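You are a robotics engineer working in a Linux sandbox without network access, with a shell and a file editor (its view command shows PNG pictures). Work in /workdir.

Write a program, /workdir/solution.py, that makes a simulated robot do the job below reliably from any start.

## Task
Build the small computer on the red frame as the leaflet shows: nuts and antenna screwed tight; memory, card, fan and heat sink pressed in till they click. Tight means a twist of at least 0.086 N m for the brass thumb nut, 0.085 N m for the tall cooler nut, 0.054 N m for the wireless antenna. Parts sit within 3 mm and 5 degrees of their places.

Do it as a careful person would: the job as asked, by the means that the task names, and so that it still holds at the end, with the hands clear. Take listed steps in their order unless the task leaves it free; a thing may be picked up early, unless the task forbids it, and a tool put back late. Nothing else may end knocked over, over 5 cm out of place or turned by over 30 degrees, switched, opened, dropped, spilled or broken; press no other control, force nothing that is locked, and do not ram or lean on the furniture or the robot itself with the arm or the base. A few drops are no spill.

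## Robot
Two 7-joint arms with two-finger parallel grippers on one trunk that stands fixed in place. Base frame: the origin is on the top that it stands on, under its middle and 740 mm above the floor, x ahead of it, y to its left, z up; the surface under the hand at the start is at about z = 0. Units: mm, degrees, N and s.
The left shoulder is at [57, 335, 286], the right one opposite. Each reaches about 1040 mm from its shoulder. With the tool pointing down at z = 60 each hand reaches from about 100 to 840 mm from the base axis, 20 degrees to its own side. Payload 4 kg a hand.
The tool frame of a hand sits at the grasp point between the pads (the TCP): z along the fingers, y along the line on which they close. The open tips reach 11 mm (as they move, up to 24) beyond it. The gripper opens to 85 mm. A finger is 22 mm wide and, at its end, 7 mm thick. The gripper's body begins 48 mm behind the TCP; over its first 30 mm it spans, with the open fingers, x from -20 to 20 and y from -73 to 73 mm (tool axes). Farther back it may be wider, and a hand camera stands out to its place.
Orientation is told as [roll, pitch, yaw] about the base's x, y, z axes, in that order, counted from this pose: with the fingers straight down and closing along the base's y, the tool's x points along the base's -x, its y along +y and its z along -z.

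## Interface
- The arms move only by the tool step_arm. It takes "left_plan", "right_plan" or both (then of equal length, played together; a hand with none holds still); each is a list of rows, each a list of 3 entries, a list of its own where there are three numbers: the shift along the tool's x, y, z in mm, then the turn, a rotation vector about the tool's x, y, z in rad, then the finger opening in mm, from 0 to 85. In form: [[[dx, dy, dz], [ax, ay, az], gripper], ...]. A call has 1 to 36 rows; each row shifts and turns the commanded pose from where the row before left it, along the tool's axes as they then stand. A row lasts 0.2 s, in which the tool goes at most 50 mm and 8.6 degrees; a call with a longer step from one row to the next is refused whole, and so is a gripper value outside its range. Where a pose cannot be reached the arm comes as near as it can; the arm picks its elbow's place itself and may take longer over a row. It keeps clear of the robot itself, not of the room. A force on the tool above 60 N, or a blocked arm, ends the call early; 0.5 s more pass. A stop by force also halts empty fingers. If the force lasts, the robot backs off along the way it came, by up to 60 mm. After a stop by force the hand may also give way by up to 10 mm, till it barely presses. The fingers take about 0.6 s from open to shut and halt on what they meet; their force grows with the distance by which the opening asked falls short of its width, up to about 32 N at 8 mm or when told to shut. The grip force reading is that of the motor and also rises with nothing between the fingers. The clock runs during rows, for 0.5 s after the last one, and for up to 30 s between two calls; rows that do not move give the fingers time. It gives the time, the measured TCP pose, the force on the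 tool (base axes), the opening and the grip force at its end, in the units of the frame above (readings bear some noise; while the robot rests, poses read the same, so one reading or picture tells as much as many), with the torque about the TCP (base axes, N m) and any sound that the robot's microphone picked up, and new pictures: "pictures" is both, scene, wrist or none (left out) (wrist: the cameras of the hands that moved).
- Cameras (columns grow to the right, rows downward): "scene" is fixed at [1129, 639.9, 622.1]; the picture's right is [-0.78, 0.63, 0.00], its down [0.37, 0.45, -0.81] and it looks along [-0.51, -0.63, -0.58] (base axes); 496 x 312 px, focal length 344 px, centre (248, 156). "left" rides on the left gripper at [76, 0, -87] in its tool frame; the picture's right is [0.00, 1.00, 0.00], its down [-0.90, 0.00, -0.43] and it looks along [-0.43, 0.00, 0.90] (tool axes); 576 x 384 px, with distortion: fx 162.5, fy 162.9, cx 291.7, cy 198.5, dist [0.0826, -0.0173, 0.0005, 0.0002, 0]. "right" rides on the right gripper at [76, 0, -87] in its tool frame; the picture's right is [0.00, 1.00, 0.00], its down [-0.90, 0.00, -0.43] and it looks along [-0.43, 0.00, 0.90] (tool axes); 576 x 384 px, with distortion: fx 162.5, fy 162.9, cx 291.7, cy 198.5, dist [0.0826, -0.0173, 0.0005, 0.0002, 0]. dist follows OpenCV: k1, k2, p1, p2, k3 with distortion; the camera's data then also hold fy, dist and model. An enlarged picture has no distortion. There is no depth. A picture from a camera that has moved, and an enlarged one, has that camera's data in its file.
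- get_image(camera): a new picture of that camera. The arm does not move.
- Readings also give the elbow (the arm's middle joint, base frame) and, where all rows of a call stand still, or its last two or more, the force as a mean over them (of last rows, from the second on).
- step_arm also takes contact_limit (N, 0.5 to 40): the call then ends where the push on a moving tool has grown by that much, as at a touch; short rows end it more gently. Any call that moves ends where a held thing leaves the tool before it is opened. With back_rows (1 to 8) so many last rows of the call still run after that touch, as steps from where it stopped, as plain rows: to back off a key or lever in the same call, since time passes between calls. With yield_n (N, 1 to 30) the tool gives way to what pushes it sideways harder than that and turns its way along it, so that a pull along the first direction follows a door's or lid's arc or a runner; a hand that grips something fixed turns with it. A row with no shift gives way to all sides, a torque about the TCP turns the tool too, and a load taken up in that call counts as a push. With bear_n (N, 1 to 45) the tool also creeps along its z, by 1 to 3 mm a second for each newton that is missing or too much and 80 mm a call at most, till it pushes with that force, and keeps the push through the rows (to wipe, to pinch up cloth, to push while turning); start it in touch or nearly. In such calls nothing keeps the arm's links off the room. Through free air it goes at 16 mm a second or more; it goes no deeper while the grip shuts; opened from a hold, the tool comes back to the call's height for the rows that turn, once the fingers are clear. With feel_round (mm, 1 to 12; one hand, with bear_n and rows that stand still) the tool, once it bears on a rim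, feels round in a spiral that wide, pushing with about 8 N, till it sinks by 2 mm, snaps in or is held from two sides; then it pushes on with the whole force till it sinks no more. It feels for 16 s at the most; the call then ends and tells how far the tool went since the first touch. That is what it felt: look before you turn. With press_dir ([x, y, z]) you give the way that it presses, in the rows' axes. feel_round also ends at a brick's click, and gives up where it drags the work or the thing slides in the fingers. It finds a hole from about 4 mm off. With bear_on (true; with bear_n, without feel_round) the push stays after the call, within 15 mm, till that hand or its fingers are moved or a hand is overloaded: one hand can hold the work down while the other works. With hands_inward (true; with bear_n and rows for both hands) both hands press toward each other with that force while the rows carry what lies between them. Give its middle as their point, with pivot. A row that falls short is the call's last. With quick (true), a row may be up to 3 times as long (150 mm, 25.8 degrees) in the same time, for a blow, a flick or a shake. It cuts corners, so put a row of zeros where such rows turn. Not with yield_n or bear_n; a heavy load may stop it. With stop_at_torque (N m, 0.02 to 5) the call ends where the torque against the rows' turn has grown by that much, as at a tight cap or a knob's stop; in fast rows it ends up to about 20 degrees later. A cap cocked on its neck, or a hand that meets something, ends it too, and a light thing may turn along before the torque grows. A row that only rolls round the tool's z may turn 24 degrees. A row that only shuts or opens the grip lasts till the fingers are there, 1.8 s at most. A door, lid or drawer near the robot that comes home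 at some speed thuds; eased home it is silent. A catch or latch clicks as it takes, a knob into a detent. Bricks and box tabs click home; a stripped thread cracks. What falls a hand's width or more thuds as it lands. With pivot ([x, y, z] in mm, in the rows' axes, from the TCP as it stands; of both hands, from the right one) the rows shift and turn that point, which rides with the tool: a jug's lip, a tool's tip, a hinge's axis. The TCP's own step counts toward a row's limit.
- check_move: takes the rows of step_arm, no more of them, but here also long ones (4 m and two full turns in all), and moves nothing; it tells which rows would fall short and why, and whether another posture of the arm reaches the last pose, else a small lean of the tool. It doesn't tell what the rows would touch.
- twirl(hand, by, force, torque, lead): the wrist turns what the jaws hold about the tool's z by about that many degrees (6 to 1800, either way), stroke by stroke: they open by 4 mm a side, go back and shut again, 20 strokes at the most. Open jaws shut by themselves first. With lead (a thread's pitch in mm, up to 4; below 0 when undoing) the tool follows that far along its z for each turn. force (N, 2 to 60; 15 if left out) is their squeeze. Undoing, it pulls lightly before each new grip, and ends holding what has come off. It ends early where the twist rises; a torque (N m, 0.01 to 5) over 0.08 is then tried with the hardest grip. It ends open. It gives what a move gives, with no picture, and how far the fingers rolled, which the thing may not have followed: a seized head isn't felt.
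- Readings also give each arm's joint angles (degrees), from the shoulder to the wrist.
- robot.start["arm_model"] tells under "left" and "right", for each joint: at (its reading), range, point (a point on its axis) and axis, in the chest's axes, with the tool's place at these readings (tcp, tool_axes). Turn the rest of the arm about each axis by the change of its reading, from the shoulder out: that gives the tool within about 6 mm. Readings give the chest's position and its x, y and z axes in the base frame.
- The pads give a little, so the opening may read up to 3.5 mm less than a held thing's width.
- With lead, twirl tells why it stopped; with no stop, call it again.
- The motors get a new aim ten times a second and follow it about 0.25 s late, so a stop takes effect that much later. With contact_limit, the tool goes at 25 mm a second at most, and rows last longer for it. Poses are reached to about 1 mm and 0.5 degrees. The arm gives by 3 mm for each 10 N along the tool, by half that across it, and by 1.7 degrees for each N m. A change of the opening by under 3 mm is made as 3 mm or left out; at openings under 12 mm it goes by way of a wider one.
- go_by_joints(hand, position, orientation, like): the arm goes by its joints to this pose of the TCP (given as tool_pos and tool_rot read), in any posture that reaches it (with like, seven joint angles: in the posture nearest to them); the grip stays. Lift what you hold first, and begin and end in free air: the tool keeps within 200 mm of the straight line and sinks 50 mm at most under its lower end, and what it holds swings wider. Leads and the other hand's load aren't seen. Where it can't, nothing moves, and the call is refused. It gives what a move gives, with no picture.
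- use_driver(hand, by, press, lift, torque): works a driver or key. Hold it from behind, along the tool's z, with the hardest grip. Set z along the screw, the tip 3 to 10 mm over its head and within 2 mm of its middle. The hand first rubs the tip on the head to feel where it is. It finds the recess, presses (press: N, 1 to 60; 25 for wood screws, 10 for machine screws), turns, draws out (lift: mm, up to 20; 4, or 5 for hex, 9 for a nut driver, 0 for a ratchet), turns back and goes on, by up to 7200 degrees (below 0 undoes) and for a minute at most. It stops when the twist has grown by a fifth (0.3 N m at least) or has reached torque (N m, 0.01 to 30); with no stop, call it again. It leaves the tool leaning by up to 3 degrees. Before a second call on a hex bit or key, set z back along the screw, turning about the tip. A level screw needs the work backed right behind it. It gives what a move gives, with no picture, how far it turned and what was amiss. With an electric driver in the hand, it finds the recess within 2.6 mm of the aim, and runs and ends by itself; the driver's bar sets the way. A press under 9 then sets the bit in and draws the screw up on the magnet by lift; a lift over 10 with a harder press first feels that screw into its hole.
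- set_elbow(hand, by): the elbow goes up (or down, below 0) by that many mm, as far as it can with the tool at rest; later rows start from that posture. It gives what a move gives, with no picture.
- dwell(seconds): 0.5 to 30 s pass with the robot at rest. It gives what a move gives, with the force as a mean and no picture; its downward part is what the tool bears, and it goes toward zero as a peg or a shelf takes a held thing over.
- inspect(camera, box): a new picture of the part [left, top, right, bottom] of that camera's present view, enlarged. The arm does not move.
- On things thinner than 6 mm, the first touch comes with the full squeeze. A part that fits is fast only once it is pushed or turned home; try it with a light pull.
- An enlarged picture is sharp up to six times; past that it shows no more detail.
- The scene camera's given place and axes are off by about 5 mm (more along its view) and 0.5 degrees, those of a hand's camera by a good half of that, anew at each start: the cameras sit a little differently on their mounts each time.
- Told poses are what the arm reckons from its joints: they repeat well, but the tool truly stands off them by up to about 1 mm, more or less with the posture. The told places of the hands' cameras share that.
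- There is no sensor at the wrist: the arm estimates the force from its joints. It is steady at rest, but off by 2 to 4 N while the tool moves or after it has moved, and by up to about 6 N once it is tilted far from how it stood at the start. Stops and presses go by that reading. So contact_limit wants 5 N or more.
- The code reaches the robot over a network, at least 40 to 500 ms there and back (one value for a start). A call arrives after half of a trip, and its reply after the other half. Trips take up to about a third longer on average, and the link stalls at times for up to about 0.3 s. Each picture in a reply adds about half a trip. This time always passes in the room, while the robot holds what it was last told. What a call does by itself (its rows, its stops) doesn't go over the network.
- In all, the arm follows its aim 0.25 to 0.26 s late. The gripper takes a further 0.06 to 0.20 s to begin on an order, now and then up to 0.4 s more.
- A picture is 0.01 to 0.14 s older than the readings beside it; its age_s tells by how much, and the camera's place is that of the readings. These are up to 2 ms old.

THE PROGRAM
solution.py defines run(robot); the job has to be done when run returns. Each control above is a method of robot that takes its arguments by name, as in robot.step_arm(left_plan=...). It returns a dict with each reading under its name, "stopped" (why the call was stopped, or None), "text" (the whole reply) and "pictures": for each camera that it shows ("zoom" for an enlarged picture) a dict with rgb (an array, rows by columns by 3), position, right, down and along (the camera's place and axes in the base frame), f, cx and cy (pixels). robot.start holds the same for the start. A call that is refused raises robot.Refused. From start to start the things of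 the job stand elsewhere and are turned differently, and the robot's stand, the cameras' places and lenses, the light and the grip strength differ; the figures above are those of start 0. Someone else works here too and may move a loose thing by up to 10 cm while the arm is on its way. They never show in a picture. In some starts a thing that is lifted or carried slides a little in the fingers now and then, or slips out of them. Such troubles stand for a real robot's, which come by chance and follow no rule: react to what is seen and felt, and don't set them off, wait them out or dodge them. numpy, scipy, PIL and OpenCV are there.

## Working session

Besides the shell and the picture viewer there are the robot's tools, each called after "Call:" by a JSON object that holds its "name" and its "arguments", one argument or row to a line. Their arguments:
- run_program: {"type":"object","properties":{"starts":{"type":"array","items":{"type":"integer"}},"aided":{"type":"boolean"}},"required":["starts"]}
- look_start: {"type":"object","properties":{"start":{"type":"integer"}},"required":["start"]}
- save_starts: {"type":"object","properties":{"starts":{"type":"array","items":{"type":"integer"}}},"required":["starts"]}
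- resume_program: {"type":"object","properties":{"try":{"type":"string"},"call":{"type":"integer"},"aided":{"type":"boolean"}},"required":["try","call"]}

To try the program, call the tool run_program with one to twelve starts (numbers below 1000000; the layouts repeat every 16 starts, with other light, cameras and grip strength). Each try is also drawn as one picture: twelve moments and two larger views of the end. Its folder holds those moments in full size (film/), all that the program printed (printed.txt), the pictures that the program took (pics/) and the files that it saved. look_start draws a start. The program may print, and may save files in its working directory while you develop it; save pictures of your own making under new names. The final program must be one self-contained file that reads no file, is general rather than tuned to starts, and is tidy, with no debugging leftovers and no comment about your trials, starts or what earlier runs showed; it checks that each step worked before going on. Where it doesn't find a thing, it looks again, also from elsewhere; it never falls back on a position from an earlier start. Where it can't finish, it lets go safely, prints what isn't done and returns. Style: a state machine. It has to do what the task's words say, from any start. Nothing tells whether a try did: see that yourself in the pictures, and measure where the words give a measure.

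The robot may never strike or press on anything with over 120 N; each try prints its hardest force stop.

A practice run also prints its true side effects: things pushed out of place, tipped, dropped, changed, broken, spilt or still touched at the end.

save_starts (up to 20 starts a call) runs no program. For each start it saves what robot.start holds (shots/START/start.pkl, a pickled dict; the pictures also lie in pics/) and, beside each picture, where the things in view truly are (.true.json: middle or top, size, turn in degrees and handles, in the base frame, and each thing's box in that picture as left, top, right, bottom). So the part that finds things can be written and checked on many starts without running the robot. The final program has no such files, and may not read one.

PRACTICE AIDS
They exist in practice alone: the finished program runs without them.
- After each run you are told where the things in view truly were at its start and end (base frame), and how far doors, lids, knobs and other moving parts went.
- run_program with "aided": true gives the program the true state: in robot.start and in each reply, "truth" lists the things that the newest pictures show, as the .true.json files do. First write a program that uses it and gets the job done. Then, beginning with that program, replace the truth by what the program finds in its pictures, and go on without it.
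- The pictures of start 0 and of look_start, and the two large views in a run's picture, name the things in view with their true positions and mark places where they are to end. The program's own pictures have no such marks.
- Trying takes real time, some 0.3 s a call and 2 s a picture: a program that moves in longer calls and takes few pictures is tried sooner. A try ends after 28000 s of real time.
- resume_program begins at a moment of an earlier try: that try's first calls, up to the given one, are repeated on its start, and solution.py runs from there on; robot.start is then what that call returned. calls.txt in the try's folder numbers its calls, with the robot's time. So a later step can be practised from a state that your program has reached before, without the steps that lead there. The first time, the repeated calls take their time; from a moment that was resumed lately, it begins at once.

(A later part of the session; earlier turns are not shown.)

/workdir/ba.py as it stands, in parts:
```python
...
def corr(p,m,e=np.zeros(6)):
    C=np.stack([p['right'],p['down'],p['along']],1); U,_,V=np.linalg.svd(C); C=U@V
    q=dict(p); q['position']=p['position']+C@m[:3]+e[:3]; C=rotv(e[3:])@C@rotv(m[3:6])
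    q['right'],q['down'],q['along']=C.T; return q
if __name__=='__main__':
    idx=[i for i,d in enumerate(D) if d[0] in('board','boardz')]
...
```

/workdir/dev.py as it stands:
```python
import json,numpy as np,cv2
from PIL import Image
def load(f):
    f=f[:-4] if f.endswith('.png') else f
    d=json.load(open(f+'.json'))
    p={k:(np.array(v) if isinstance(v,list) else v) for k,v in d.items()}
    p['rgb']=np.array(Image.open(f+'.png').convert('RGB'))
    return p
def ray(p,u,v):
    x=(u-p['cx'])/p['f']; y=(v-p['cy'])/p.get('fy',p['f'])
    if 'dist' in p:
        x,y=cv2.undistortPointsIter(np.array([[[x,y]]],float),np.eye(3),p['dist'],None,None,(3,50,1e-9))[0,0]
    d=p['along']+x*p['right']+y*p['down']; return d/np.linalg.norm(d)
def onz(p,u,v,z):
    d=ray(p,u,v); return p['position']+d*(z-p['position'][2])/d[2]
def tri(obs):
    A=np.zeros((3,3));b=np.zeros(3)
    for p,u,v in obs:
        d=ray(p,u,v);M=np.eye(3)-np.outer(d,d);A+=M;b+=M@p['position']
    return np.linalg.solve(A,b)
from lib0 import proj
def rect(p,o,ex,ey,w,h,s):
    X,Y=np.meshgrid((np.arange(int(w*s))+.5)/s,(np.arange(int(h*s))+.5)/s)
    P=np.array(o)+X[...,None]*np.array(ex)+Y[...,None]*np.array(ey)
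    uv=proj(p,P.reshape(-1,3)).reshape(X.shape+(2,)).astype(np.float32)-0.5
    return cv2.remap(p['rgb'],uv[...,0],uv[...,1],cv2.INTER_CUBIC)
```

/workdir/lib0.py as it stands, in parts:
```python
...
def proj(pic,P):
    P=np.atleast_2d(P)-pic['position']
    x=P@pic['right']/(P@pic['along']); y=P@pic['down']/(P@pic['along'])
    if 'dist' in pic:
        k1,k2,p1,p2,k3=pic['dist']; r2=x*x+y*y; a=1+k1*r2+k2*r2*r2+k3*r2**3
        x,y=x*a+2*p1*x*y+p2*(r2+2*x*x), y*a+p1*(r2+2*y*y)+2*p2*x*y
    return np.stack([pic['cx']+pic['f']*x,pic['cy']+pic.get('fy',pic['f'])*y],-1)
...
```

View /workdir/v/a.png

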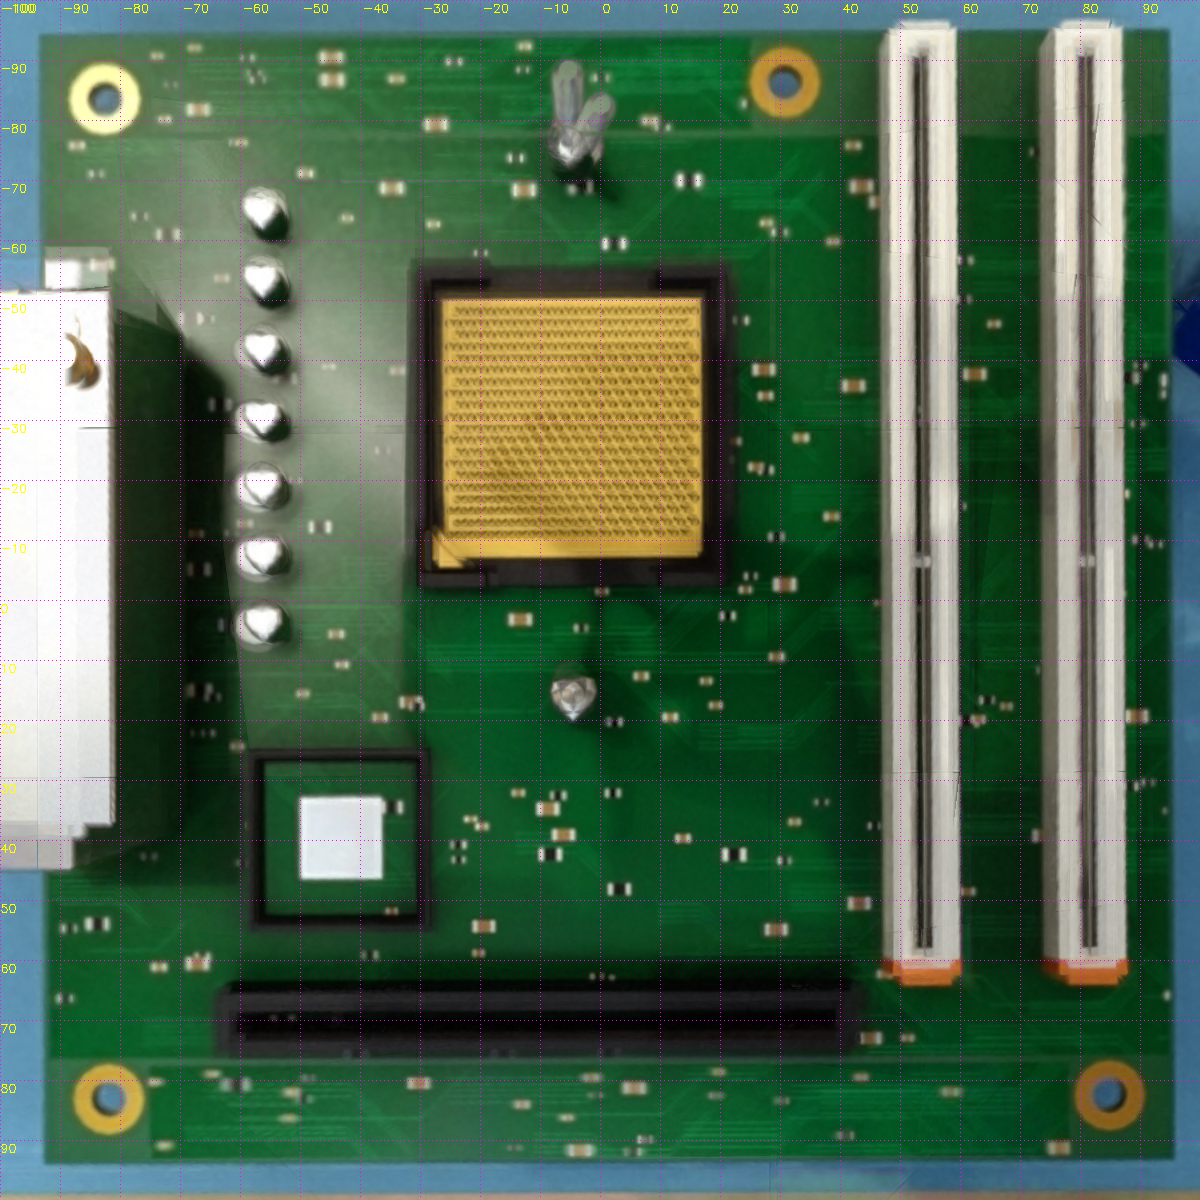

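```bash
cd /workdir; mkdir -p src; cat > src/a_geom.py <<'EOF'
"""Builds the small computer on the red frame, in the order of the leaflet."""
import itertools
from dataclasses import dataclass, field

import cv2
import numpy as np
from scipy.spatial.transform import Rotation

# --------------------------------------------------------------------------
# Geometry. Poses are 4 x 4 matrices; lengths are in mm, angles in degrees.
# --------------------------------------------------------------------------

X, Y, Z = np.eye(3)
DOWNWARD = np.diag([-1.0, 1.0, -1.0, 1.0])


def shift(x, y=None, z=None):
    pose = np.eye(4)
    pose[:3, 3] = x if y is None else (x, y, z)
    return pose


def turn(axis, degrees=1.0):
    pose = np.eye(4)
    pose[:3, :3] = cv2.Rodrigues(np.radians(degrees) * np.asarray(axis, float))[0]
    return pose


def inverse(pose):
    return np.linalg.inv(pose)


def carry(pose, points):
    return np.asarray(points, float) @ pose[:3, :3].T + pose[:3, 3]


def unit(vectors):
    vectors = np.asarray(vectors, float)
    return vectors / np.maximum(np.linalg.norm(vectors, axis=-1, keepdims=True), 1e-9)


def nudged(pose, step):
    """The pose shifted by step[:3] and turned about its own origin by step[3:], in base axes."""
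    out = turn(step[3:6]) @ pose
    out[:3, 3] = pose[:3, 3] + step[:3]
    return out


def gap(start, end):
    """The step that takes one pose to another, as nudged() reads it."""
    spin = Rotation.from_matrix(end[:3, :3] @ start[:3, :3].T).as_rotvec(degrees=True)
    return np.concatenate([end[:3, 3] - start[:3, 3], spin])


def apart(a, b):
    """Distance and angle between two poses."""
    step = gap(a, b)
    return np.linalg.norm(step[:3]), np.linalg.norm(step[3:])


def angle_between(a, b):
    return np.degrees(np.arccos(np.clip(unit(a) @ unit(b), -1, 1)))


def heading(vector):
    return np.degrees(np.arctan2(vector[1], vector[0]))


def wrapped(degrees):
    return (degrees + 180) % 360 - 180


def axes_pose(origin, y_axis, z_axis):
    """The pose with this z axis and, as nearly as possible, this y axis."""
    z_axis = unit(z_axis)
    x_axis = unit(np.cross(y_axis, z_axis))
    pose = shift(origin)
    pose[:3, :3] = np.column_stack([x_axis, np.cross(z_axis, x_axis), z_axis])
    return pose


def raised(pose, height):
    return shift(0, 0, height) @ pose


def at_height(pose, z):
    return raised(pose, z - pose[2, 3])


def piercing(pose, boxes, points, eye, margin=0.2):
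    """Which lines of sight from the points to the eye pass through one of the boxes (given in pose's frame)."""
    if not len(boxes) or not len(points):
        return np.zeros(len(points), bool)
    back = inverse(pose)
    start = carry(back, points)[:, None]
    way = carry(back, eye) - start
    way = np.where(np.abs(way) < 1e-9, 1e-9, way)
    a, b = (boxes[:, 0] + margin - start) / way, (boxes[:, 1] - margin - start) / way
    enter, leave = np.minimum(a, b).max(2), np.maximum(a, b).min(2)
    return ((enter < leave) & (leave > 0) & (enter < 1)).any(1)


class Shape:
    """A rigid thing as the cameras see it: edges to fit, solids that hide, and coloured surface spots."""

    def __init__(self, spacing=2.0):
        self.spacing = spacing
        self.points, self.tangents = np.zeros((0, 3)), np.zeros((0, 3))
        self.solids = np.zeros((0, 2, 3))
        self.rods = []
        self.spots, self.tints = np.zeros((0, 3)), []

    def _edge(self, points, tangents):
        self.points = np.vstack([self.points, points])
        self.tangents = np.vstack([self.tangents, np.broadcast_to(tangents, points.shape)])

    def line(self, a, b):
        a, b = np.array(a, float), np.array(b, float)
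        count = max(2, round(np.linalg.norm(b - a) / self.spacing))
        share = np.linspace(0, 1, count + 2)[1:-1, None]
        self._edge(a + share * (b - a), unit(b - a))

    def outline(self, corners):
        for a, b in zip(corners, corners[1:] + corners[:1]):
            self.line(a, b)

    def square(self, xs, ys, z):
        self.outline([(xs[0], ys[0], z), (xs[1], ys[0], z), (xs[1], ys[1], z), (xs[0], ys[1], z)])

    def ring(self, centre, radius, across=(X, Y)):
        count = max(14, round(2 * np.pi * radius / self.spacing))
        angles = np.linspace(0, 2 * np.pi, count, endpoint=False)[:, None]
        cos, sin = np.cos(angles), np.sin(angles)
        self._edge(centre + radius * (cos * across[0] + sin * across[1]), cos * across[1] - sin * across[0])

    def paint(self, tint, xs, ys, zs, pitch=None):
        """Spots of one colour on a grid over a flat patch."""
        pitch = pitch or 2.5 * self.spacing
        grid = [np.linspace(lo, hi, 2 * max(1, round((hi - lo) / pitch)) + 1)[1::2] for lo, hi in (xs, ys, zs)]
        self.dab(tint, list(itertools.product(*grid)))

    def dab(self, tint, spots):
        self.spots = np.vstack([self.spots, spots])
        self.tints += [tint] * len(spots)

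    def solid(self, xs, ys, zs):
        self.solids = np.vstack([self.solids, np.transpose([xs, ys, zs])[None]])

    def box(self, xs, ys, zs, tint=None, foot=True):
        self.solid(xs, ys, zs)
        self.square(xs, ys, zs[1])
        if foot:
            self.square(xs, ys, zs[0])
        if zs[1] - zs[0] > 5:
            for x, y in itertools.product(xs, ys):
                self.line((x, y, zs[0]), (x, y, zs[1]))
        for axis, end in itertools.product(range(3), range(2)) if tint else ():
            spans = [xs, ys, zs]
            spans[axis] = (spans[axis][end],) * 2
            self.paint(tint, *spans)

    def well(self, xs, ys, zs, inner_xs, inner_ys, tint=None):
        """Four walls round an opening."""
        for wall in (((xs[0], inner_xs[0]), ys), ((inner_xs[1], xs[1]), ys),
                     (xs, (ys[0], inner_ys[0])), (xs, (inner_ys[1], ys[1]))):
            self.solid(*wall, zs)
            if tint:
                self.paint(tint, *wall, (zs[1], zs[1]))
        self.square(xs, ys, zs[1])
        self.square(xs, ys, zs[0])
        self.square(inner_xs, inner_ys, zs[1])

    def rod(self, x, y, zs, radius, tint=None, rims=(0, 1)):
        """A round bar along z."""
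        self.rods.append((x, y, *zs, radius))
        for angle in np.radians([15, 35, 55, 75]):
            a, b = radius * np.cos(angle), radius * np.sin(angle)
            self.solid((x - a, x + a), (y - b, y + b), zs)
        for end in rims:
            self.ring(np.array([x, y, zs[end]]), radius)
        if tint:
            heights = np.linspace(*zs, 2 * max(1, round((zs[1] - zs[0]) / 5)) + 1)[1::2]
            self.dab(tint, [(x + radius * np.cos(a), y + radius * np.sin(a), z)
                            for a in np.radians(range(0, 360, 40)) for z in heights])

    def edges(self, eye):
        """Edge points and their directions, with the outlines that the rods show to this eye."""
        points, tangents = [self.points], [self.tangents]
        for x, y, low, high, radius in self.rods:
            offset = eye[:2] - (x, y)
            distance = np.linalg.norm(offset)
            if distance > 2 * radius:
                heights = np.linspace(low, high, max(3, round((high - low) / self.spacing)) + 2)[1:-1]
                for side in (-1, 1):
                    angle = np.arctan2(offset[1], offset[0]) + side * np.arccos(radius / distance)
                    points.append([(x + radius * np.cos(angle), y + radius * np.sin(angle), z) for z in heights])
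                    tangents.append(np.tile(Z, (len(heights), 1)))
        return np.vstack(points), np.vstack(tangents)

    @property
    def bounds(self):
        return np.array([self.solids[:, 0].min(0), self.solids[:, 1].max(0)])

    @property
    def middle(self):
        return self.bounds.mean(0)

    @property
    def corners(self):
        return np.array([corner for box in self.solids for corner in itertools.product(*box.T)])


def span(middle, size):
    return middle - size / 2, middle + size / 2
EOF
cat > src/c_view.py <<'EOF'


# --------------------------------------------------------------------------
# Pictures, and fitting shapes to them.
# --------------------------------------------------------------------------

class View:
    """One picture with its camera; for a hand's camera also the hand's pose and opening."""

    def __init__(self, picture, mount=np.eye(4), tool=None, opening=85.0):
        self.rgb = picture['rgb']
        self.height, self.width = self.rgb.shape[:2]
        self.focal = np.array([picture['f'], picture.get('fy', picture['f'])])
        self.centre = np.array([picture['cx'], picture['cy']]) - 0.5
        self.bend = np.asarray(picture.get('dist', np.zeros(5)), float)
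        self.told = axes_pose(picture['position'], picture['down'], picture['along'])
        self.pose = self.told @ mount
        self.tool, self.opening = tool, opening
        self.smooth = cv2.GaussianBlur(self.rgb.astype(np.float32), (0, 0), 0.8)
        self._tints = {}

    @property
    def eye(self):
        return self.pose[:3, 3]

    def project(self, points, pose=None):
        pose = self.pose if pose is None else pose
        local = (points - pose[:3, 3]) @ pose[:3, :3]
        flat = local[..., :2] / np.maximum(local[..., 2:], 1.0)
        if self.bend.any():
            square = np.minimum((flat ** 2).sum(-1, keepdims=True), 4.0)
            flat = flat * (1 + self.bend[0] * square + self.bend[1] * square ** 2)
        return self.centre + self.focal * flat

    def on_level(self, pixels, z):
        """Where the lines of sight through these pixels meet the level z."""
        flat = bent = (np.asarray(pixels, float) - self.centre) / self.focal
        for _ in range(8 * self.bend.any()):
            square = np.minimum((flat ** 2).sum(-1, keepdims=True), 4.0)
            flat = bent / (1 + self.bend[0] * square + self.bend[1] * square ** 2)
        rays = np.concatenate([flat, np.ones_like(flat[..., :1])], -1) @ self.pose[:3, :3].T
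        return self.eye + rays * (z - self.eye[2]) / np.minimum(rays[..., 2:], -1e-3)

    def scale(self, point):
        """Pixels per mm at a point."""
        return self.focal[0] / max((point - self.eye) @ self.pose[:3, 2], 20.0)

    def sees(self, points, others=(), fingers=True):
        """Which points lie in the picture with neither the hand nor the other things in front."""
        pixels = self.project(points)
        clear = ((pixels > 3) & (pixels < (self.width - 4, self.height - 4))).all(-1)
        if self.tool is not None and fingers:
            clear &= ~piercing(self.tool, hand_solids(self.opening), points, self.eye, -0.8)
        for shape, pose in others:
            clear &= ~piercing(pose, shape.solids, points, self.eye, -0.5)
        return clear

    def tint(self, name):
        """A map, from 0 to 1, of how well each pixel shows this colour."""
        if name not in self._tints:
            self._tints[name] = tint_map(self.smooth, name)
        return self._tints[name]


def sample(image, pixels):
    """Interpolated values of an image at pixels given in an array of any shape."""
    flat = pixels.reshape(-1, 2).astype(np.float32)
    rows = np.resize(flat, (len(flat) // 512 + 1, 512, 2))
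    values = cv2.remap(image, rows, None, cv2.INTER_LINEAR, borderMode=cv2.BORDER_REPLICATE)
    return values.reshape(-1, *image.shape[2:])[:len(flat)].reshape(*pixels.shape[:-1], *image.shape[2:])


def visible_edges(shape, pose, view, others=(), fingers=True):
    """The edge points in sight (in the shape's frame), their pixels and the edges' normals in the picture."""
    points, tangents = shape.edges(carry(inverse(pose), view.eye))
    placed = carry(pose, points)
    keep = view.sees(placed, others, fingers)
    keep[keep] = ~piercing(pose, shape.solids, placed[keep], view.eye)
    pixels = view.project(placed[keep])
    along = unit(view.project(carry(pose, points[keep] + 0.1 * tangents[keep])) - pixels)
    return points[keep], pixels, along[:, ::-1] * (1, -1)


def edge_profiles(view, pixels, normals, reach):
    """The steps in colour along each normal, at every half pixel: their offsets, sizes and clearness."""
    offsets = np.arange(-np.ceil(reach) - 1.5, np.ceil(reach) + 1.6, 0.5)
    along = normals[:, ::-1] * (1, -1)
    spots = (pixels[:, None, None] + offsets[None, :, None, None] * normals[:, None, None]
             + np.array([-1.5, 0, 1.5])[None, None, :, None] * along[:, None, None])
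    colours = sample(view.smooth, spots).mean(2)
    size = np.linalg.norm(colours[:, 2:] - colours[:, :-2], axis=2)
    return offsets[1:-1], size, np.tanh(size / (7 + 0.07 * colours[:, 1:-1].mean(2)))


def match_edges(view, pixels, normals, reach):
    """For each point, how far along its normal the likeliest edge lies, and how clear that edge is."""
    offsets, size, clear = edge_profiles(view, pixels, normals, reach)
    before, here, after = size[:, :-2], size[:, 1:-1], size[:, 2:]
    peak = (here >= before) & (here > after)
    merit = peak * clear[:, 1:-1] * here ** 0.3 * np.exp(-(offsets[1:-1] / reach) ** 2)
    rows, best = np.arange(len(pixels)), merit.argmax(1)
    a, b, c = before[rows, best], here[rows, best], after[rows, best]
    fine = np.clip(0.25 * (a - c) / np.minimum(a - 2 * b + c, -1e-6), -0.5, 0.5)
    return offsets[1:-1][best] + fine, clear[:, 1:-1][rows, best] * peak[rows, best]


@dataclass
class Sighting:
    """A shape in a picture. place(x) gives the shape's pose and the camera's pose for the unknowns x."""
    shape: Shape
    view: View
    place: object
    others: tuple = ()
    fingers: bool = True


def adjust(sightings, sigma, reaches):
    """Moves the unknowns (prior: zero, give or take sigma) till the shapes' edges lie on the pictures' edges.

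    Returns the unknowns and the share of the visible edges that found support.
    """
    sigma = np.asarray(sigma, float)
    x, support = np.zeros(len(sigma)), 0.0
    for reach in reaches:
        slopes, misses, weights, limits = [], [], [], []
        for item in sightings:
            pose, camera = item.place(x)
            seen_as = item.view.pose @ inverse(camera) @ pose
            points, pixels, normals = visible_edges(item.shape, seen_as, item.view, item.others, item.fingers)
            if len(points) < 4:
                continue
            limit = max(1.5, reach * item.view.scale(carry(seen_as, points.mean(0))))
            miss, weight = match_edges(item.view, pixels, normals, limit)
            moved = [item.place(x + 0.01 * axis) for axis in np.eye(len(x))]
            slopes.append(np.column_stack([
                ((item.view.project(carry(p, points), c) - pixels) * normals).sum(1) / 0.01 for p, c in moved]))
            misses.append(miss)
            weights.append(weight ** 2)
            limits.append(np.full(len(miss), limit))
        if not misses:
            return x, 0.0
        slope, miss, weight, limit = (np.concatenate(v) for v in (slopes, misses, weights, limits))
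        step = np.zeros(len(x))
        for _ in range(6):
            trust = 0.3 * weight / (1 + ((miss - slope @ step) / (0.4 * limit)) ** 2) ** 2
            step = np.linalg.solve(slope.T @ (slope * trust[:, None]) + np.diag(sigma ** -2),
                                   slope.T @ (trust * miss) - x / sigma ** 2)
        x = x + step
        support = np.mean((np.abs(miss - slope @ step) < 0.8 * limit) & (weight > 0.15))
    return x, support


def fit(shape, pose, views, sigma, others=(), reaches=(2.0, 1.4, 1.0, 0.7, 0.5, 0.4)):
    """The pose near this one that suits the pictures best, and its share of supported edges."""
    sightings = [Sighting(shape, view, lambda x, view=view: (nudged(pose, x), view.pose), others) for view in views]
    x, support = adjust(sightings, sigma, reaches)
    return nudged(pose, x), support
EOF
cat > meas.py <<'EOF'
exec(open('/workdir/src/a_geom.py').read()); exec(open('/workdir/src/c_view.py').read())
from PIL import Image
import pickle, dev
np.set_printoptions(precision=2,suppress=True,linewidth=170)
def tip(w): return 11+np.sqrt(57.15**2-(w/2-4.9)**2)-43.04
def hand_solids(w):
    t=tip(w); B=[[(-20,-75,-150),(20,75,-48)],[(-38,-38,-200),(38,38,-62)]]
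    for s in(-1,1):
        for xs,ys,zs in(((-11,11),(w/2,w/2+7),(t-38,t)),((-8,8),(w/2+6,w/2+15),(t-38,t-6)),((-20,20),(w/2+2,w/2+30),(t-75,t-34)),((-20,20),(max(w/2-20,3),68),(-60,t-50))):
            y=sorted([s*ys[0],s*ys[1]]); B.append([(xs[0],y[0],zs[0]),(xs[1],y[1],zs[1])])
    return np.array(B,float)
def T_(pr):
    T=np.eye(4);T[:3,:3]=pr[1];T[:3,3]=pr[0];return T
D=pickle.load(open('/workdir/runs/008_start4/D.pkl','rb'))
def V(i,m=np.zeros(6)): return View(D[i][3],nudged(np.eye(4),m),T_(D[i][2]))
def overlay(view,items,sc=2,fingers=True):
    im=cv2.resize(view.rgb,None,fx=sc,fy=sc,interpolation=cv2.INTER_CUBIC)
    for sh,T in items:
        _,px,_=visible_edges(sh,T,view,(),fingers)
        for u,v in (px+.5)*sc-.5: cv2.circle(im,(int(u*16),int(v*16)),12,(255,0,255),-1,cv2.LINE_AA,4)
    return im
def sheet(ims,cols,out='/workdir/v/a.png'):
    h=max(i.shape[0] for i in ims);w=max(i.shape[1] for i in ims);W=np.zeros((h*((len(ims)+cols-1)//cols),w*cols,3),np.uint8)
    for k,i in enumerate(ims): W[h*(k//cols):h*(k//cols)+i.shape[0],w*(k%cols):w*(k%cols)+i.shape[1]]=i
    Image.fromarray(W).save(out)
def measure(build,par,free,T,views,sigT,reaches=(2,1.5,1,1,.7,.5,.4,.4),fingers=True,quiet=False):
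    """fit shape parameters and the pose"""
    par=dict(par); sig=np.array(list(sigT)+[1.5]*len(free))
    for reach in reaches:
        sh=build(par); J=[];M=[];W=[];L=[]
        alt=[build({**par,k:par[k]+1e-3}) for k in free]
        for v in views:
            eye=carry(inverse(T),v.eye); P,Tn=sh.edges(eye); pl=carry(T,P)
            keep=v.sees(pl,(),fingers)&~piercing(T,sh.solids,pl,v.eye)
            if keep.sum()<4: continue
            px=v.project(pl[keep]); al=unit(v.project(carry(T,P[keep]+.1*Tn[keep]))-px); n=al[:,::-1]*(1,-1)
            lim=max(1.5,reach*v.scale(pl[keep].mean(0))); m,w=match_edges(v,px,n,lim)
            cols=[((v.project(carry(nudged(T,a*1e-3),P[keep]))-px)*n).sum(1)/1e-3 for a in np.eye(6)]
            for s in alt:
                Q=s.edges(eye)[0]
                cols.append(((v.project(carry(T,Q[keep]))-px)*n).sum(1)/1e-3 if len(Q)==len(P) else np.zeros(keep.sum()))
            J.append(np.column_stack(cols));M.append(m);W.append(w**2);L.append(np.full(len(m),lim))
        J,M,W,L=map(np.concatenate,(J,M,W,L)); st=np.zeros(len(sig))
        for _ in range(6):
            tr=W/(1+((M-J@st)/(.4*L))**2)**2
            st=np.linalg.solve(J.T@(J*tr[:,None])+np.diag(sig**-2),J.T@(tr*M))
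        T=nudged(T,st[:6])
        for k,d in zip(free,st[6:]): par[k]+=d
    if not quiet: print('pose',gap(np.eye(4),T),'support %.2f'%np.mean((abs(M)<.8*L)&(W>.15)),{k:round(float(par[k]),2) for k in free})
    return par,T
def calib(sh,T,idx,m=np.zeros(6),sigT=(5,5,.01,.01,.01,1)):
    vs=[V(i,m) for i in idx]
    S=[Sighting(sh,v,lambda x,v=v:(nudged(T,x[6:]),v.told@nudged(np.eye(4),m+x[:6]))) for v in vs]
    x,s=adjust(S,[3,3,3,.4,.4,.4,*sigT],(5,4,3,2,1.5,1,.7,.5,.4,.4))
    print('mount',m+x[:6],'pose',gap(np.eye(4),nudged(T,x[6:])),s); return m+x[:6],nudged(T,x[6:])
EOF
cat > m1.py <<'EOF'
from meas import *
def flat(p):
    s=Shape(2); t=p['t']
    s.square((-85,85),(-85,85),t); s.solid((-85,85),(-85,85),(0,t)); s.solid((-45,35),(-85,-67),(0,32))
    for k in range(4):
        c=np.array([p[f'hx{k}'],p[f'hy{k}'],t]); s.ring(c,p['ring']); s.ring(c,p['hole'])
    return s
def board(p):
    s=flat(p); t=p['t']
    for y in (p['d0'],p['d1']): s.well(span(p['dx'],p['dl']),span(y,p['dw']),(t,p['dh']),span(p['dx'],p['dil']),span(y,p['diw']))
    s.well(span(p['px'],p['pw']),span(p['py'],p['pl']),(t,p['ph']),span(p['px'],p['piw']),span(p['py'],p['pil']))
    s.well(span(p['cx'],p['cw']),span(p['cy'],p['cw']),(t,p['ch']),span(p['cx'],p['ciw']),span(p['cy'],p['ciw']))
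    s.square(span(p['cx'],p['die']),span(p['cy'],p['die']),p['dieh'])
    s.solids=np.delete(s.solids,1,0)
    s.box(span(p['ix'],p['il']),span(p['iy'],p['iw']),(t,p['ih']))
    s.rod(p['ax'],p['ay'],(p['ih'],p['ah']),p['ar'])
    s.square(span(p['sx'],p['sg']),span(p['sy'],p['sg']),p['sgh'])
    s.square(span(p['sx'],p['so']),span(p['sy'],p['so']),t); s.solid(span(p['sx'],p['so']),span(p['sy'],p['so']),(t,p['sgh']))
    for sg in(-1,1):
        s.solid(span(p['sx'],p['so']),span(p['sy']+sg*22,2),(t,p['sh']))
        s.line((p['sx']-p['so']/2,p['sy']+sg*p['so']/2,p['sh']),(p['sx']+p['so']/2,p['sy']+sg*p['so']/2,p['sh']))
        s.rod(p['sx']+sg*p['ss'],p['sy'],(p['sc'],p['sth']),p['str'],rims=(1,)); s.rod(p['sx']+sg*p['ss'],p['sy'],(t,p['sc']),p['scr'])
    for k in range(7): s.rod(p['kx']+k*p['kd'],p['ky'],(t,p['kh']),p['kr'])
    return s
P=dict(t=1.6,ring=5.2,hole=2.4,hx0=-75,hy0=-75,hx1=75,hy1=-75,hx2=75,hy2=75,hx3=-78,hy3=27,d0=47,d1=72,dx=-13.5,dl=139,dw=9,dh=9,dil=133,diw=2.5,
 px=62,pw=9,py=-11,pl=94,ph=11,piw=2.5,pil=89,cx=36,cy=-40,cw=26,ciw=22.6,ch=5,die=12,dieh=2.5,ix=-4,il=70,iy=-75,iw=18,ih=32,ax=-30,ay=-75,ah=39,ar=3,
 sx=-26,sy=-5,sg=38,sgh=4,so=46,sh=7,ss=40,sc=12,sth=24,str=2,scr=3,kx=-57,kd=10,ky=-50,kh=10,kr=3)
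if __name__=='__main__':
    idx=[i for i,d in enumerate(D) if d[0] in('board','boardz')]
    T=shift(625,-295,26); m=np.zeros(6)
    for k in range(2):
        m,T=calib(flat(P),T,idx,m)
        P,T=measure(flat,P,['ring','hole']+[f'h{a}{k}' for k in range(4) for a in 'xy'],T,[V(i,m) for i in idx],[1,1,1e-3,1e-3,1e-3,1])
    vs=[V(i,m) for i in idx]
    P,T=measure(board,P,[k for k in P if k[0] not in 'thr'],T,vs,[1e-3]*6,(3,3,2,2,1.5,1,1,.7,.5,.4,.4))
    pickle.dump((m,P,T),open('m1.pkl','wb'))
    sheet([overlay(vs[k],[(board(P),T)],1.6) for k in (2,4,8,10)],2)
EOF
time python3 m1.py
```

```text
mount [ 0.31 -0.53  0.71  0.11 -0.01  0.01] pose [ 626.5  -297.94   26.     -0.      0.      0.25] 0.4470674129958627
pose [ 626.51 -297.94   26.     -0.      0.      0.26] support 0.45 {'ring': 5.38, 'hole': 2.66, 'hx0': -75.39, 'hy0': -76.04, 'hx1': 74.78, 'hy1': -75.21, 'hx2': 73.88, 'hy2': 74.13, 'hx3': -77.49, 'hy3': 27.05}
mount [-0.43  0.13  0.78  0.26 -0.06  0.05] pose [ 627.47 -297.96   26.     -0.      0.      0.24] 0.4939936258886982
pose [ 627.48 -297.96   26.     -0.      0.      0.24] support 0.51 {'ring': 5.38, 'hole': 2.6, 'hx0': -75.77, 'hy0': -76.33, 'hx1': 74.76, 'hy1': -75.26, 'hx2': 73.95, 'hy2': 73.04, 'hx3': -77.07, 'hy3': 25.76}
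pose [ 627.48 -297.96   26.     -0.      0.      0.24] support 0.54 {'d0': 48.17, 'd1': 74.0, 'dx': -11.4, 'dl': 138.47, 'dw': 9.0, 'dh': 2.86, 'dil': 133.0, 'diw': 0.0, 'px': 62.0, 'pw': 9.0, 'py': -8.53, 'pl': 93.67, 'ph': 15.06, 'piw': 3.92, 'pil': 89.0, 'cx': 35.33, 'cy': -38.19, 'cw': 24.9, 'ciw': 24.34, 'ch': 0.81, 'die': 13.27, 'dieh': -6.61, 'ix': -2.61, 'il': 73.15, 'iy': -77.2, 'iw': 19.59, 'ih': 25.6, 'ax': -27.53, 'ay': -78.23, 'ah': 31.12, 'ar': 5.19, 'sx': -27.24, 'sy': -3.99, 'sg': 36.22, 'sgh': 0.37, 'so': 44.69, 'sh': 0.39, 'ss': 41.07, 'sc': 5.6, 'sth': 12.99, 'str': 0.0, 'scr': 0.82, 'kx': -59.76, 'kd': 10.09, 'ky': -48.79, 'kh': 14.43, 'kr': 2.43}
real	0m20.391s
user	0m21.612s
sys	0m0.443s
```

View /workdir/v/a.png

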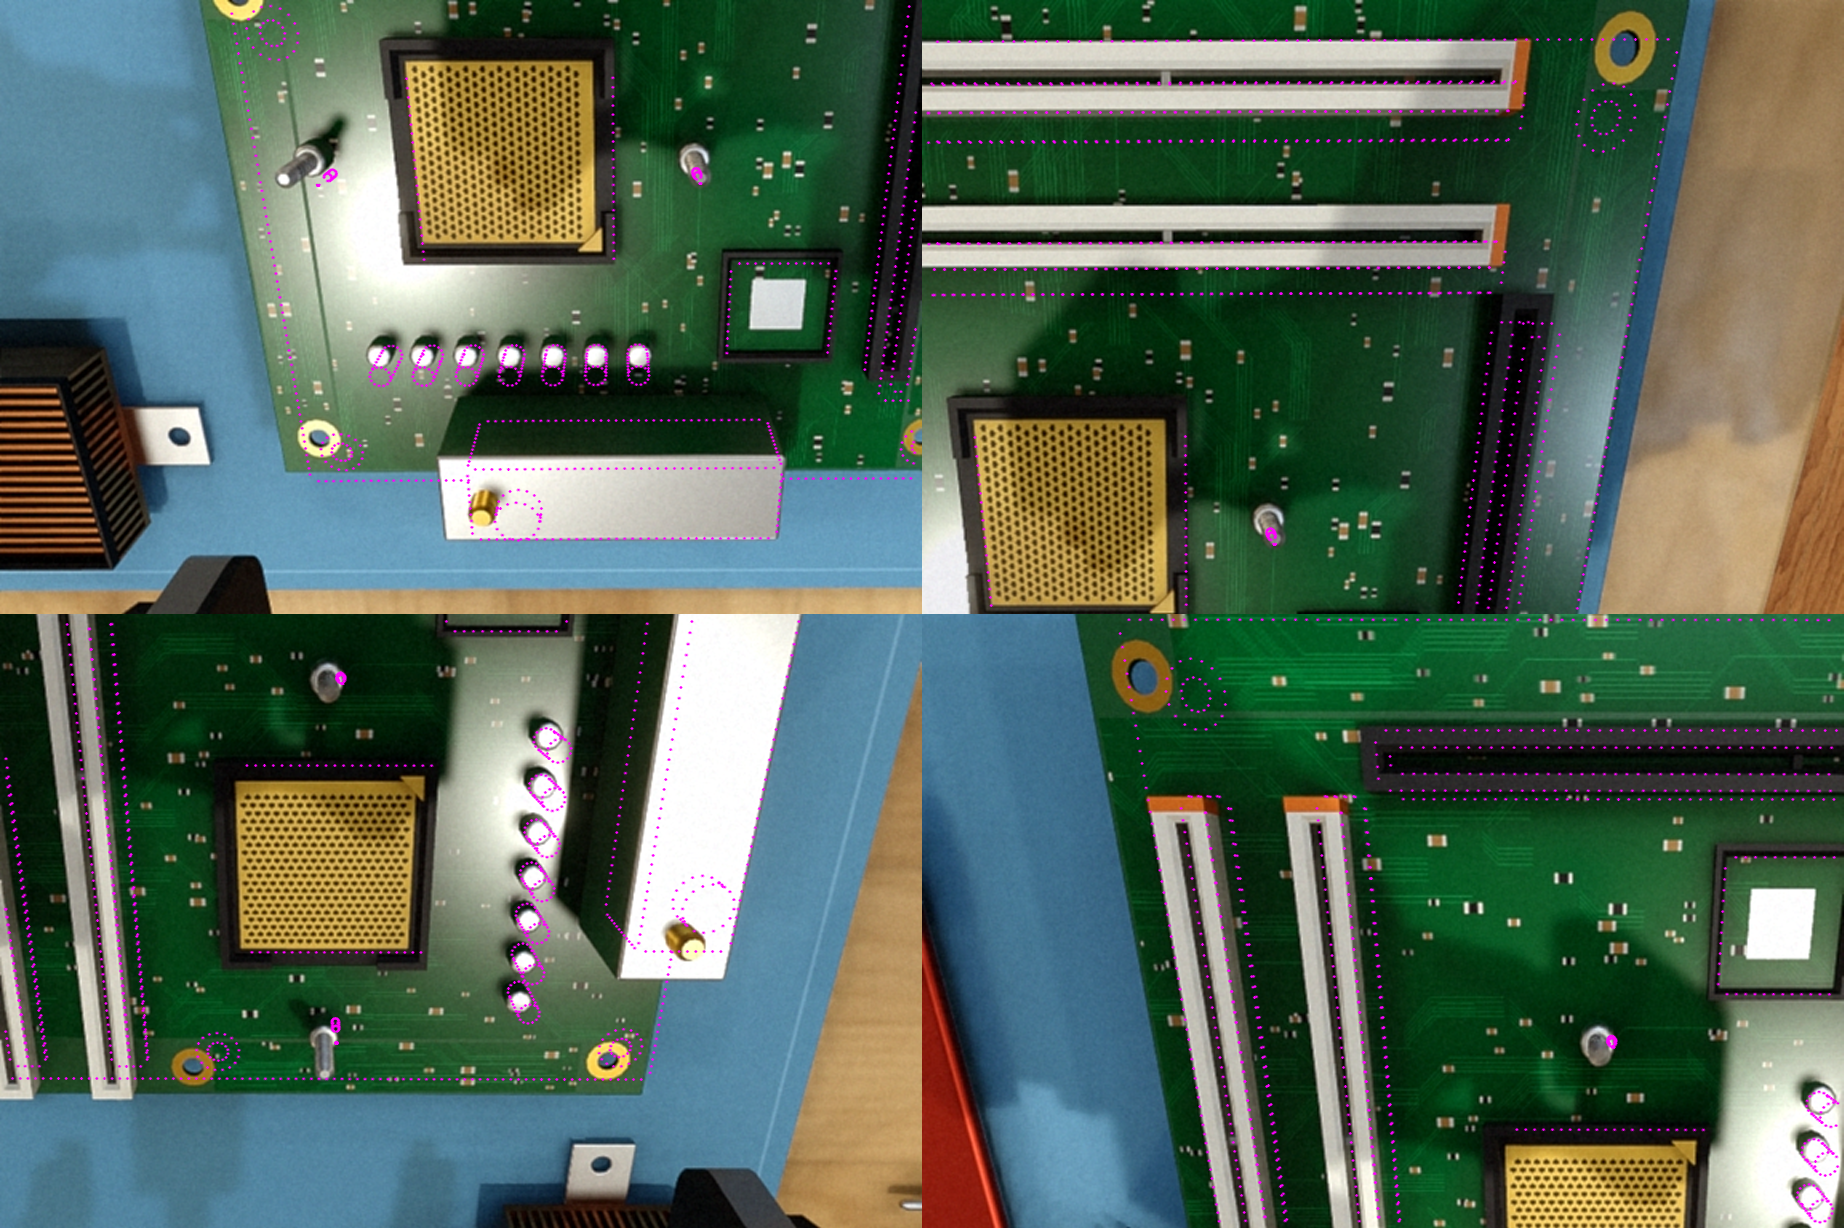

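```bash
cd /workdir; python3 -c "
from dev import *
np.set_printoptions(precision=1,suppress=True)
d='runs/005_start0/pics/'
a=load(d+'005_zoom'); c=load(d+'027_zoom'); e=load('runs/006_start0/pics/005_zoom')
for A,C,E in (((452,9),(1655,432),(492,92)),((148,128),(1249,537),(130,160)),((178,310),(1282,706),(175,248)),((406,310),(1610,703),(411,249))):
    o=[(a,*A),(c,C[0]-1152,C[1]-384),(e,*E)]
    P=tri(o); print(P,[proj(p,P)[0]-(u,v) for p,u,v in o])
print(tri([(a,240,328),(e,243,303)]),tri([(a,226,343),(e,226,300)]))
import pickle
D=pickle.load(open('runs/008_start4/D.pkl','rb'))
for i in (0,1,2,4): print(D[i][2][0],{k:v for k,v in D[i][3].items() if k!='rgb'})
"
```

```text
[ 800.5 -219.5   22.8] [array([-0.5, -0.4]), array([-0.1,  2.9]), array([ 1.2, -2.2])]
[ 650.3 -266.9   23.3] [array([ 0.7, -0.4]), array([0.2, 2.7]), array([-1.1, -1.7])]
[ 651.8 -368.6   22.5] [array([ 0.6, -0.3]), array([0.2, 2. ]), array([-0.7, -0.9])]
[ 800.4 -368.4   22.5] [array([-0.7, -0.4]), array([0.5, 2.5]), array([ 0.5, -1.1])]
[ 697.  -366.9   57.9] [ 686.3 -378.8   52.3]
[ 651.1 -320.8  150.7] {'position': array([ 596.4, -267.4,  236.9]), 'right': array([ 0.7,  0.7, -0. ]), 'down': array([ 0.6, -0.6,  0.4]), 'along': array([ 0.3, -0.3, -0.9]), 'f': 305.4, 'cx': 289.2, 'cy': 268.1, 'age_s': 0.027}
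[ 624.  -331.   150.5] {'position': array([ 623.2, -255.3,  236.9]), 'right': array([1., 0., 0.]), 'down': array([-0. , -0.9,  0.4]), 'along': array([ 0. , -0.4, -0.9]), 'f': 305.2, 'cx': 287.6, 'cy': 266.4, 'age_s': 0.039}
[ 624.  -331.   150.5] {'position': array([ 623.2, -255.2,  236.9]), 'right': array([1., 0., 0.]), 'down': array([-0. , -0.9,  0.4]), 'along': array([ 0. , -0.4, -0.9]), 'f': 576.0, 'cx': 385.8, 'cy': 238.5, 'age_s': 0.027}
[ 624.  -331.   150.5] {'position': array([ 623.2, -255.2,  236.8]), 'right': array([1., 0., 0.]), 'down': array([ 0. , -0.9,  0.4]), 'along': array([ 0. , -0.4, -0.9]), 'f': 587.3, 'cx': 167.3, 'cy': 466.3, 'age_s': 0.044}
```

```bash
cd /workdir; python3 -c "
from PIL import Image
W=Image.new('RGB',(240*8,110*4))
for k,h in enumerate(('right','left')):
  for i in range(16):
    W.paste(Image.open(f'shots/{i}/pics/000_{h}.png').crop((170,200,410,310)),(240*(i%8),110*(i//8+2*k)))
W.save('v/a.png')"
sed -i 's/m=np.zeros(6)$/m=np.array([-.3,-1.7,11.6,.15,-.07,0])/; s/hx0=-75,hy0=-75,hx1=75,hy1=-75,hx2=75,hy2=75,hx3=-78,hy3=27/hx0=-74,hy0=-74,hx1=75,hy1=-74,hx2=75,hy2=75,hx3=-76,hy3=27/' m1.py; python3 m1.py; python3 -c "
from PIL import Image
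Image.open('/workdir/v/a.png').save('/workdir/v/b.png')
W=Image.new('RGB',(240*8,110*4))
for k,h in enumerate(('right','left')):
  for i in range(16):
    W.paste(Image.open(f'shots/{i}/pics/000_{h}.png').crop((170,200,410,310)),(240*(i%8),110*(i//8+2*k)))
W.save('v/a.png')"
```

```text
mount [-0.71 -1.63  8.85 -0.02 -0.05  0.14] pose [ 624.38 -293.83   26.      0.     -0.      0.1 ] 0.8218220908357968
pose [ 624.37 -293.84   26.      0.     -0.      0.11] support 0.96 {'ring': 5.21, 'hole': 2.49, 'hx0': -75.13, 'hy0': -75.13, 'hx1': 75.14, 'hy1': -74.98, 'hx2': 75.22, 'hy2': 75.17, 'hx3': -77.21, 'hy3': 27.11}
mount [-0.54 -1.6   8.81 -0.01 -0.13  0.25] pose [ 624.38 -293.84   26.      0.     -0.     -0.02] 0.9590958019375673
pose [ 624.37 -293.83   26.      0.     -0.     -0.02] support 0.96 {'ring': 5.21, 'hole': 2.49, 'hx0': -75.13, 'hy0': -75.15, 'hx1': 75.17, 'hy1': -75.05, 'hx2': 75.26, 'hy2': 75.18, 'hx3': -77.21, 'hy3': 27.1}
pose [ 624.37 -293.83   26.      0.01   -0.     -0.02] support 0.80 {'d0': 45.96, 'd1': 73.45, 'dx': -12.88, 'dl': 139.24, 'dw': 9.0, 'dh': 8.05, 'dil': 133.0, 'diw': 2.18, 'px': 62.0, 'pw': 9.0, 'py': -10.0, 'pl': 93.07, 'ph': 8.95, 'piw': 4.24, 'pil': 89.0, 'cx': 36.26, 'cy': -40.02, 'cw': 25.07, 'ciw': 22.73, 'ch': 2.12, 'die': 12.34, 'dieh': 1.29, 'ix': -6.47, 'il': 66.11, 'iy': -73.96, 'iw': 21.25, 'ih': 31.39, 'ax': -30.31, 'ay': -74.64, 'ah': 40.13, 'ar': 2.93, 'sx': -25.02, 'sy': -4.94, 'sg': 38.29, 'sgh': 4.8, 'so': 46.84, 'sh': 7.28, 'ss': 39.98, 'sc': 9.2, 'sth': 16.14, 'str': 2.9, 'scr': 3.09, 'kx': -55.7, 'kd': 9.93, 'ky': -49.96, 'kh': 8.72, 'kr': 2.43}
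```

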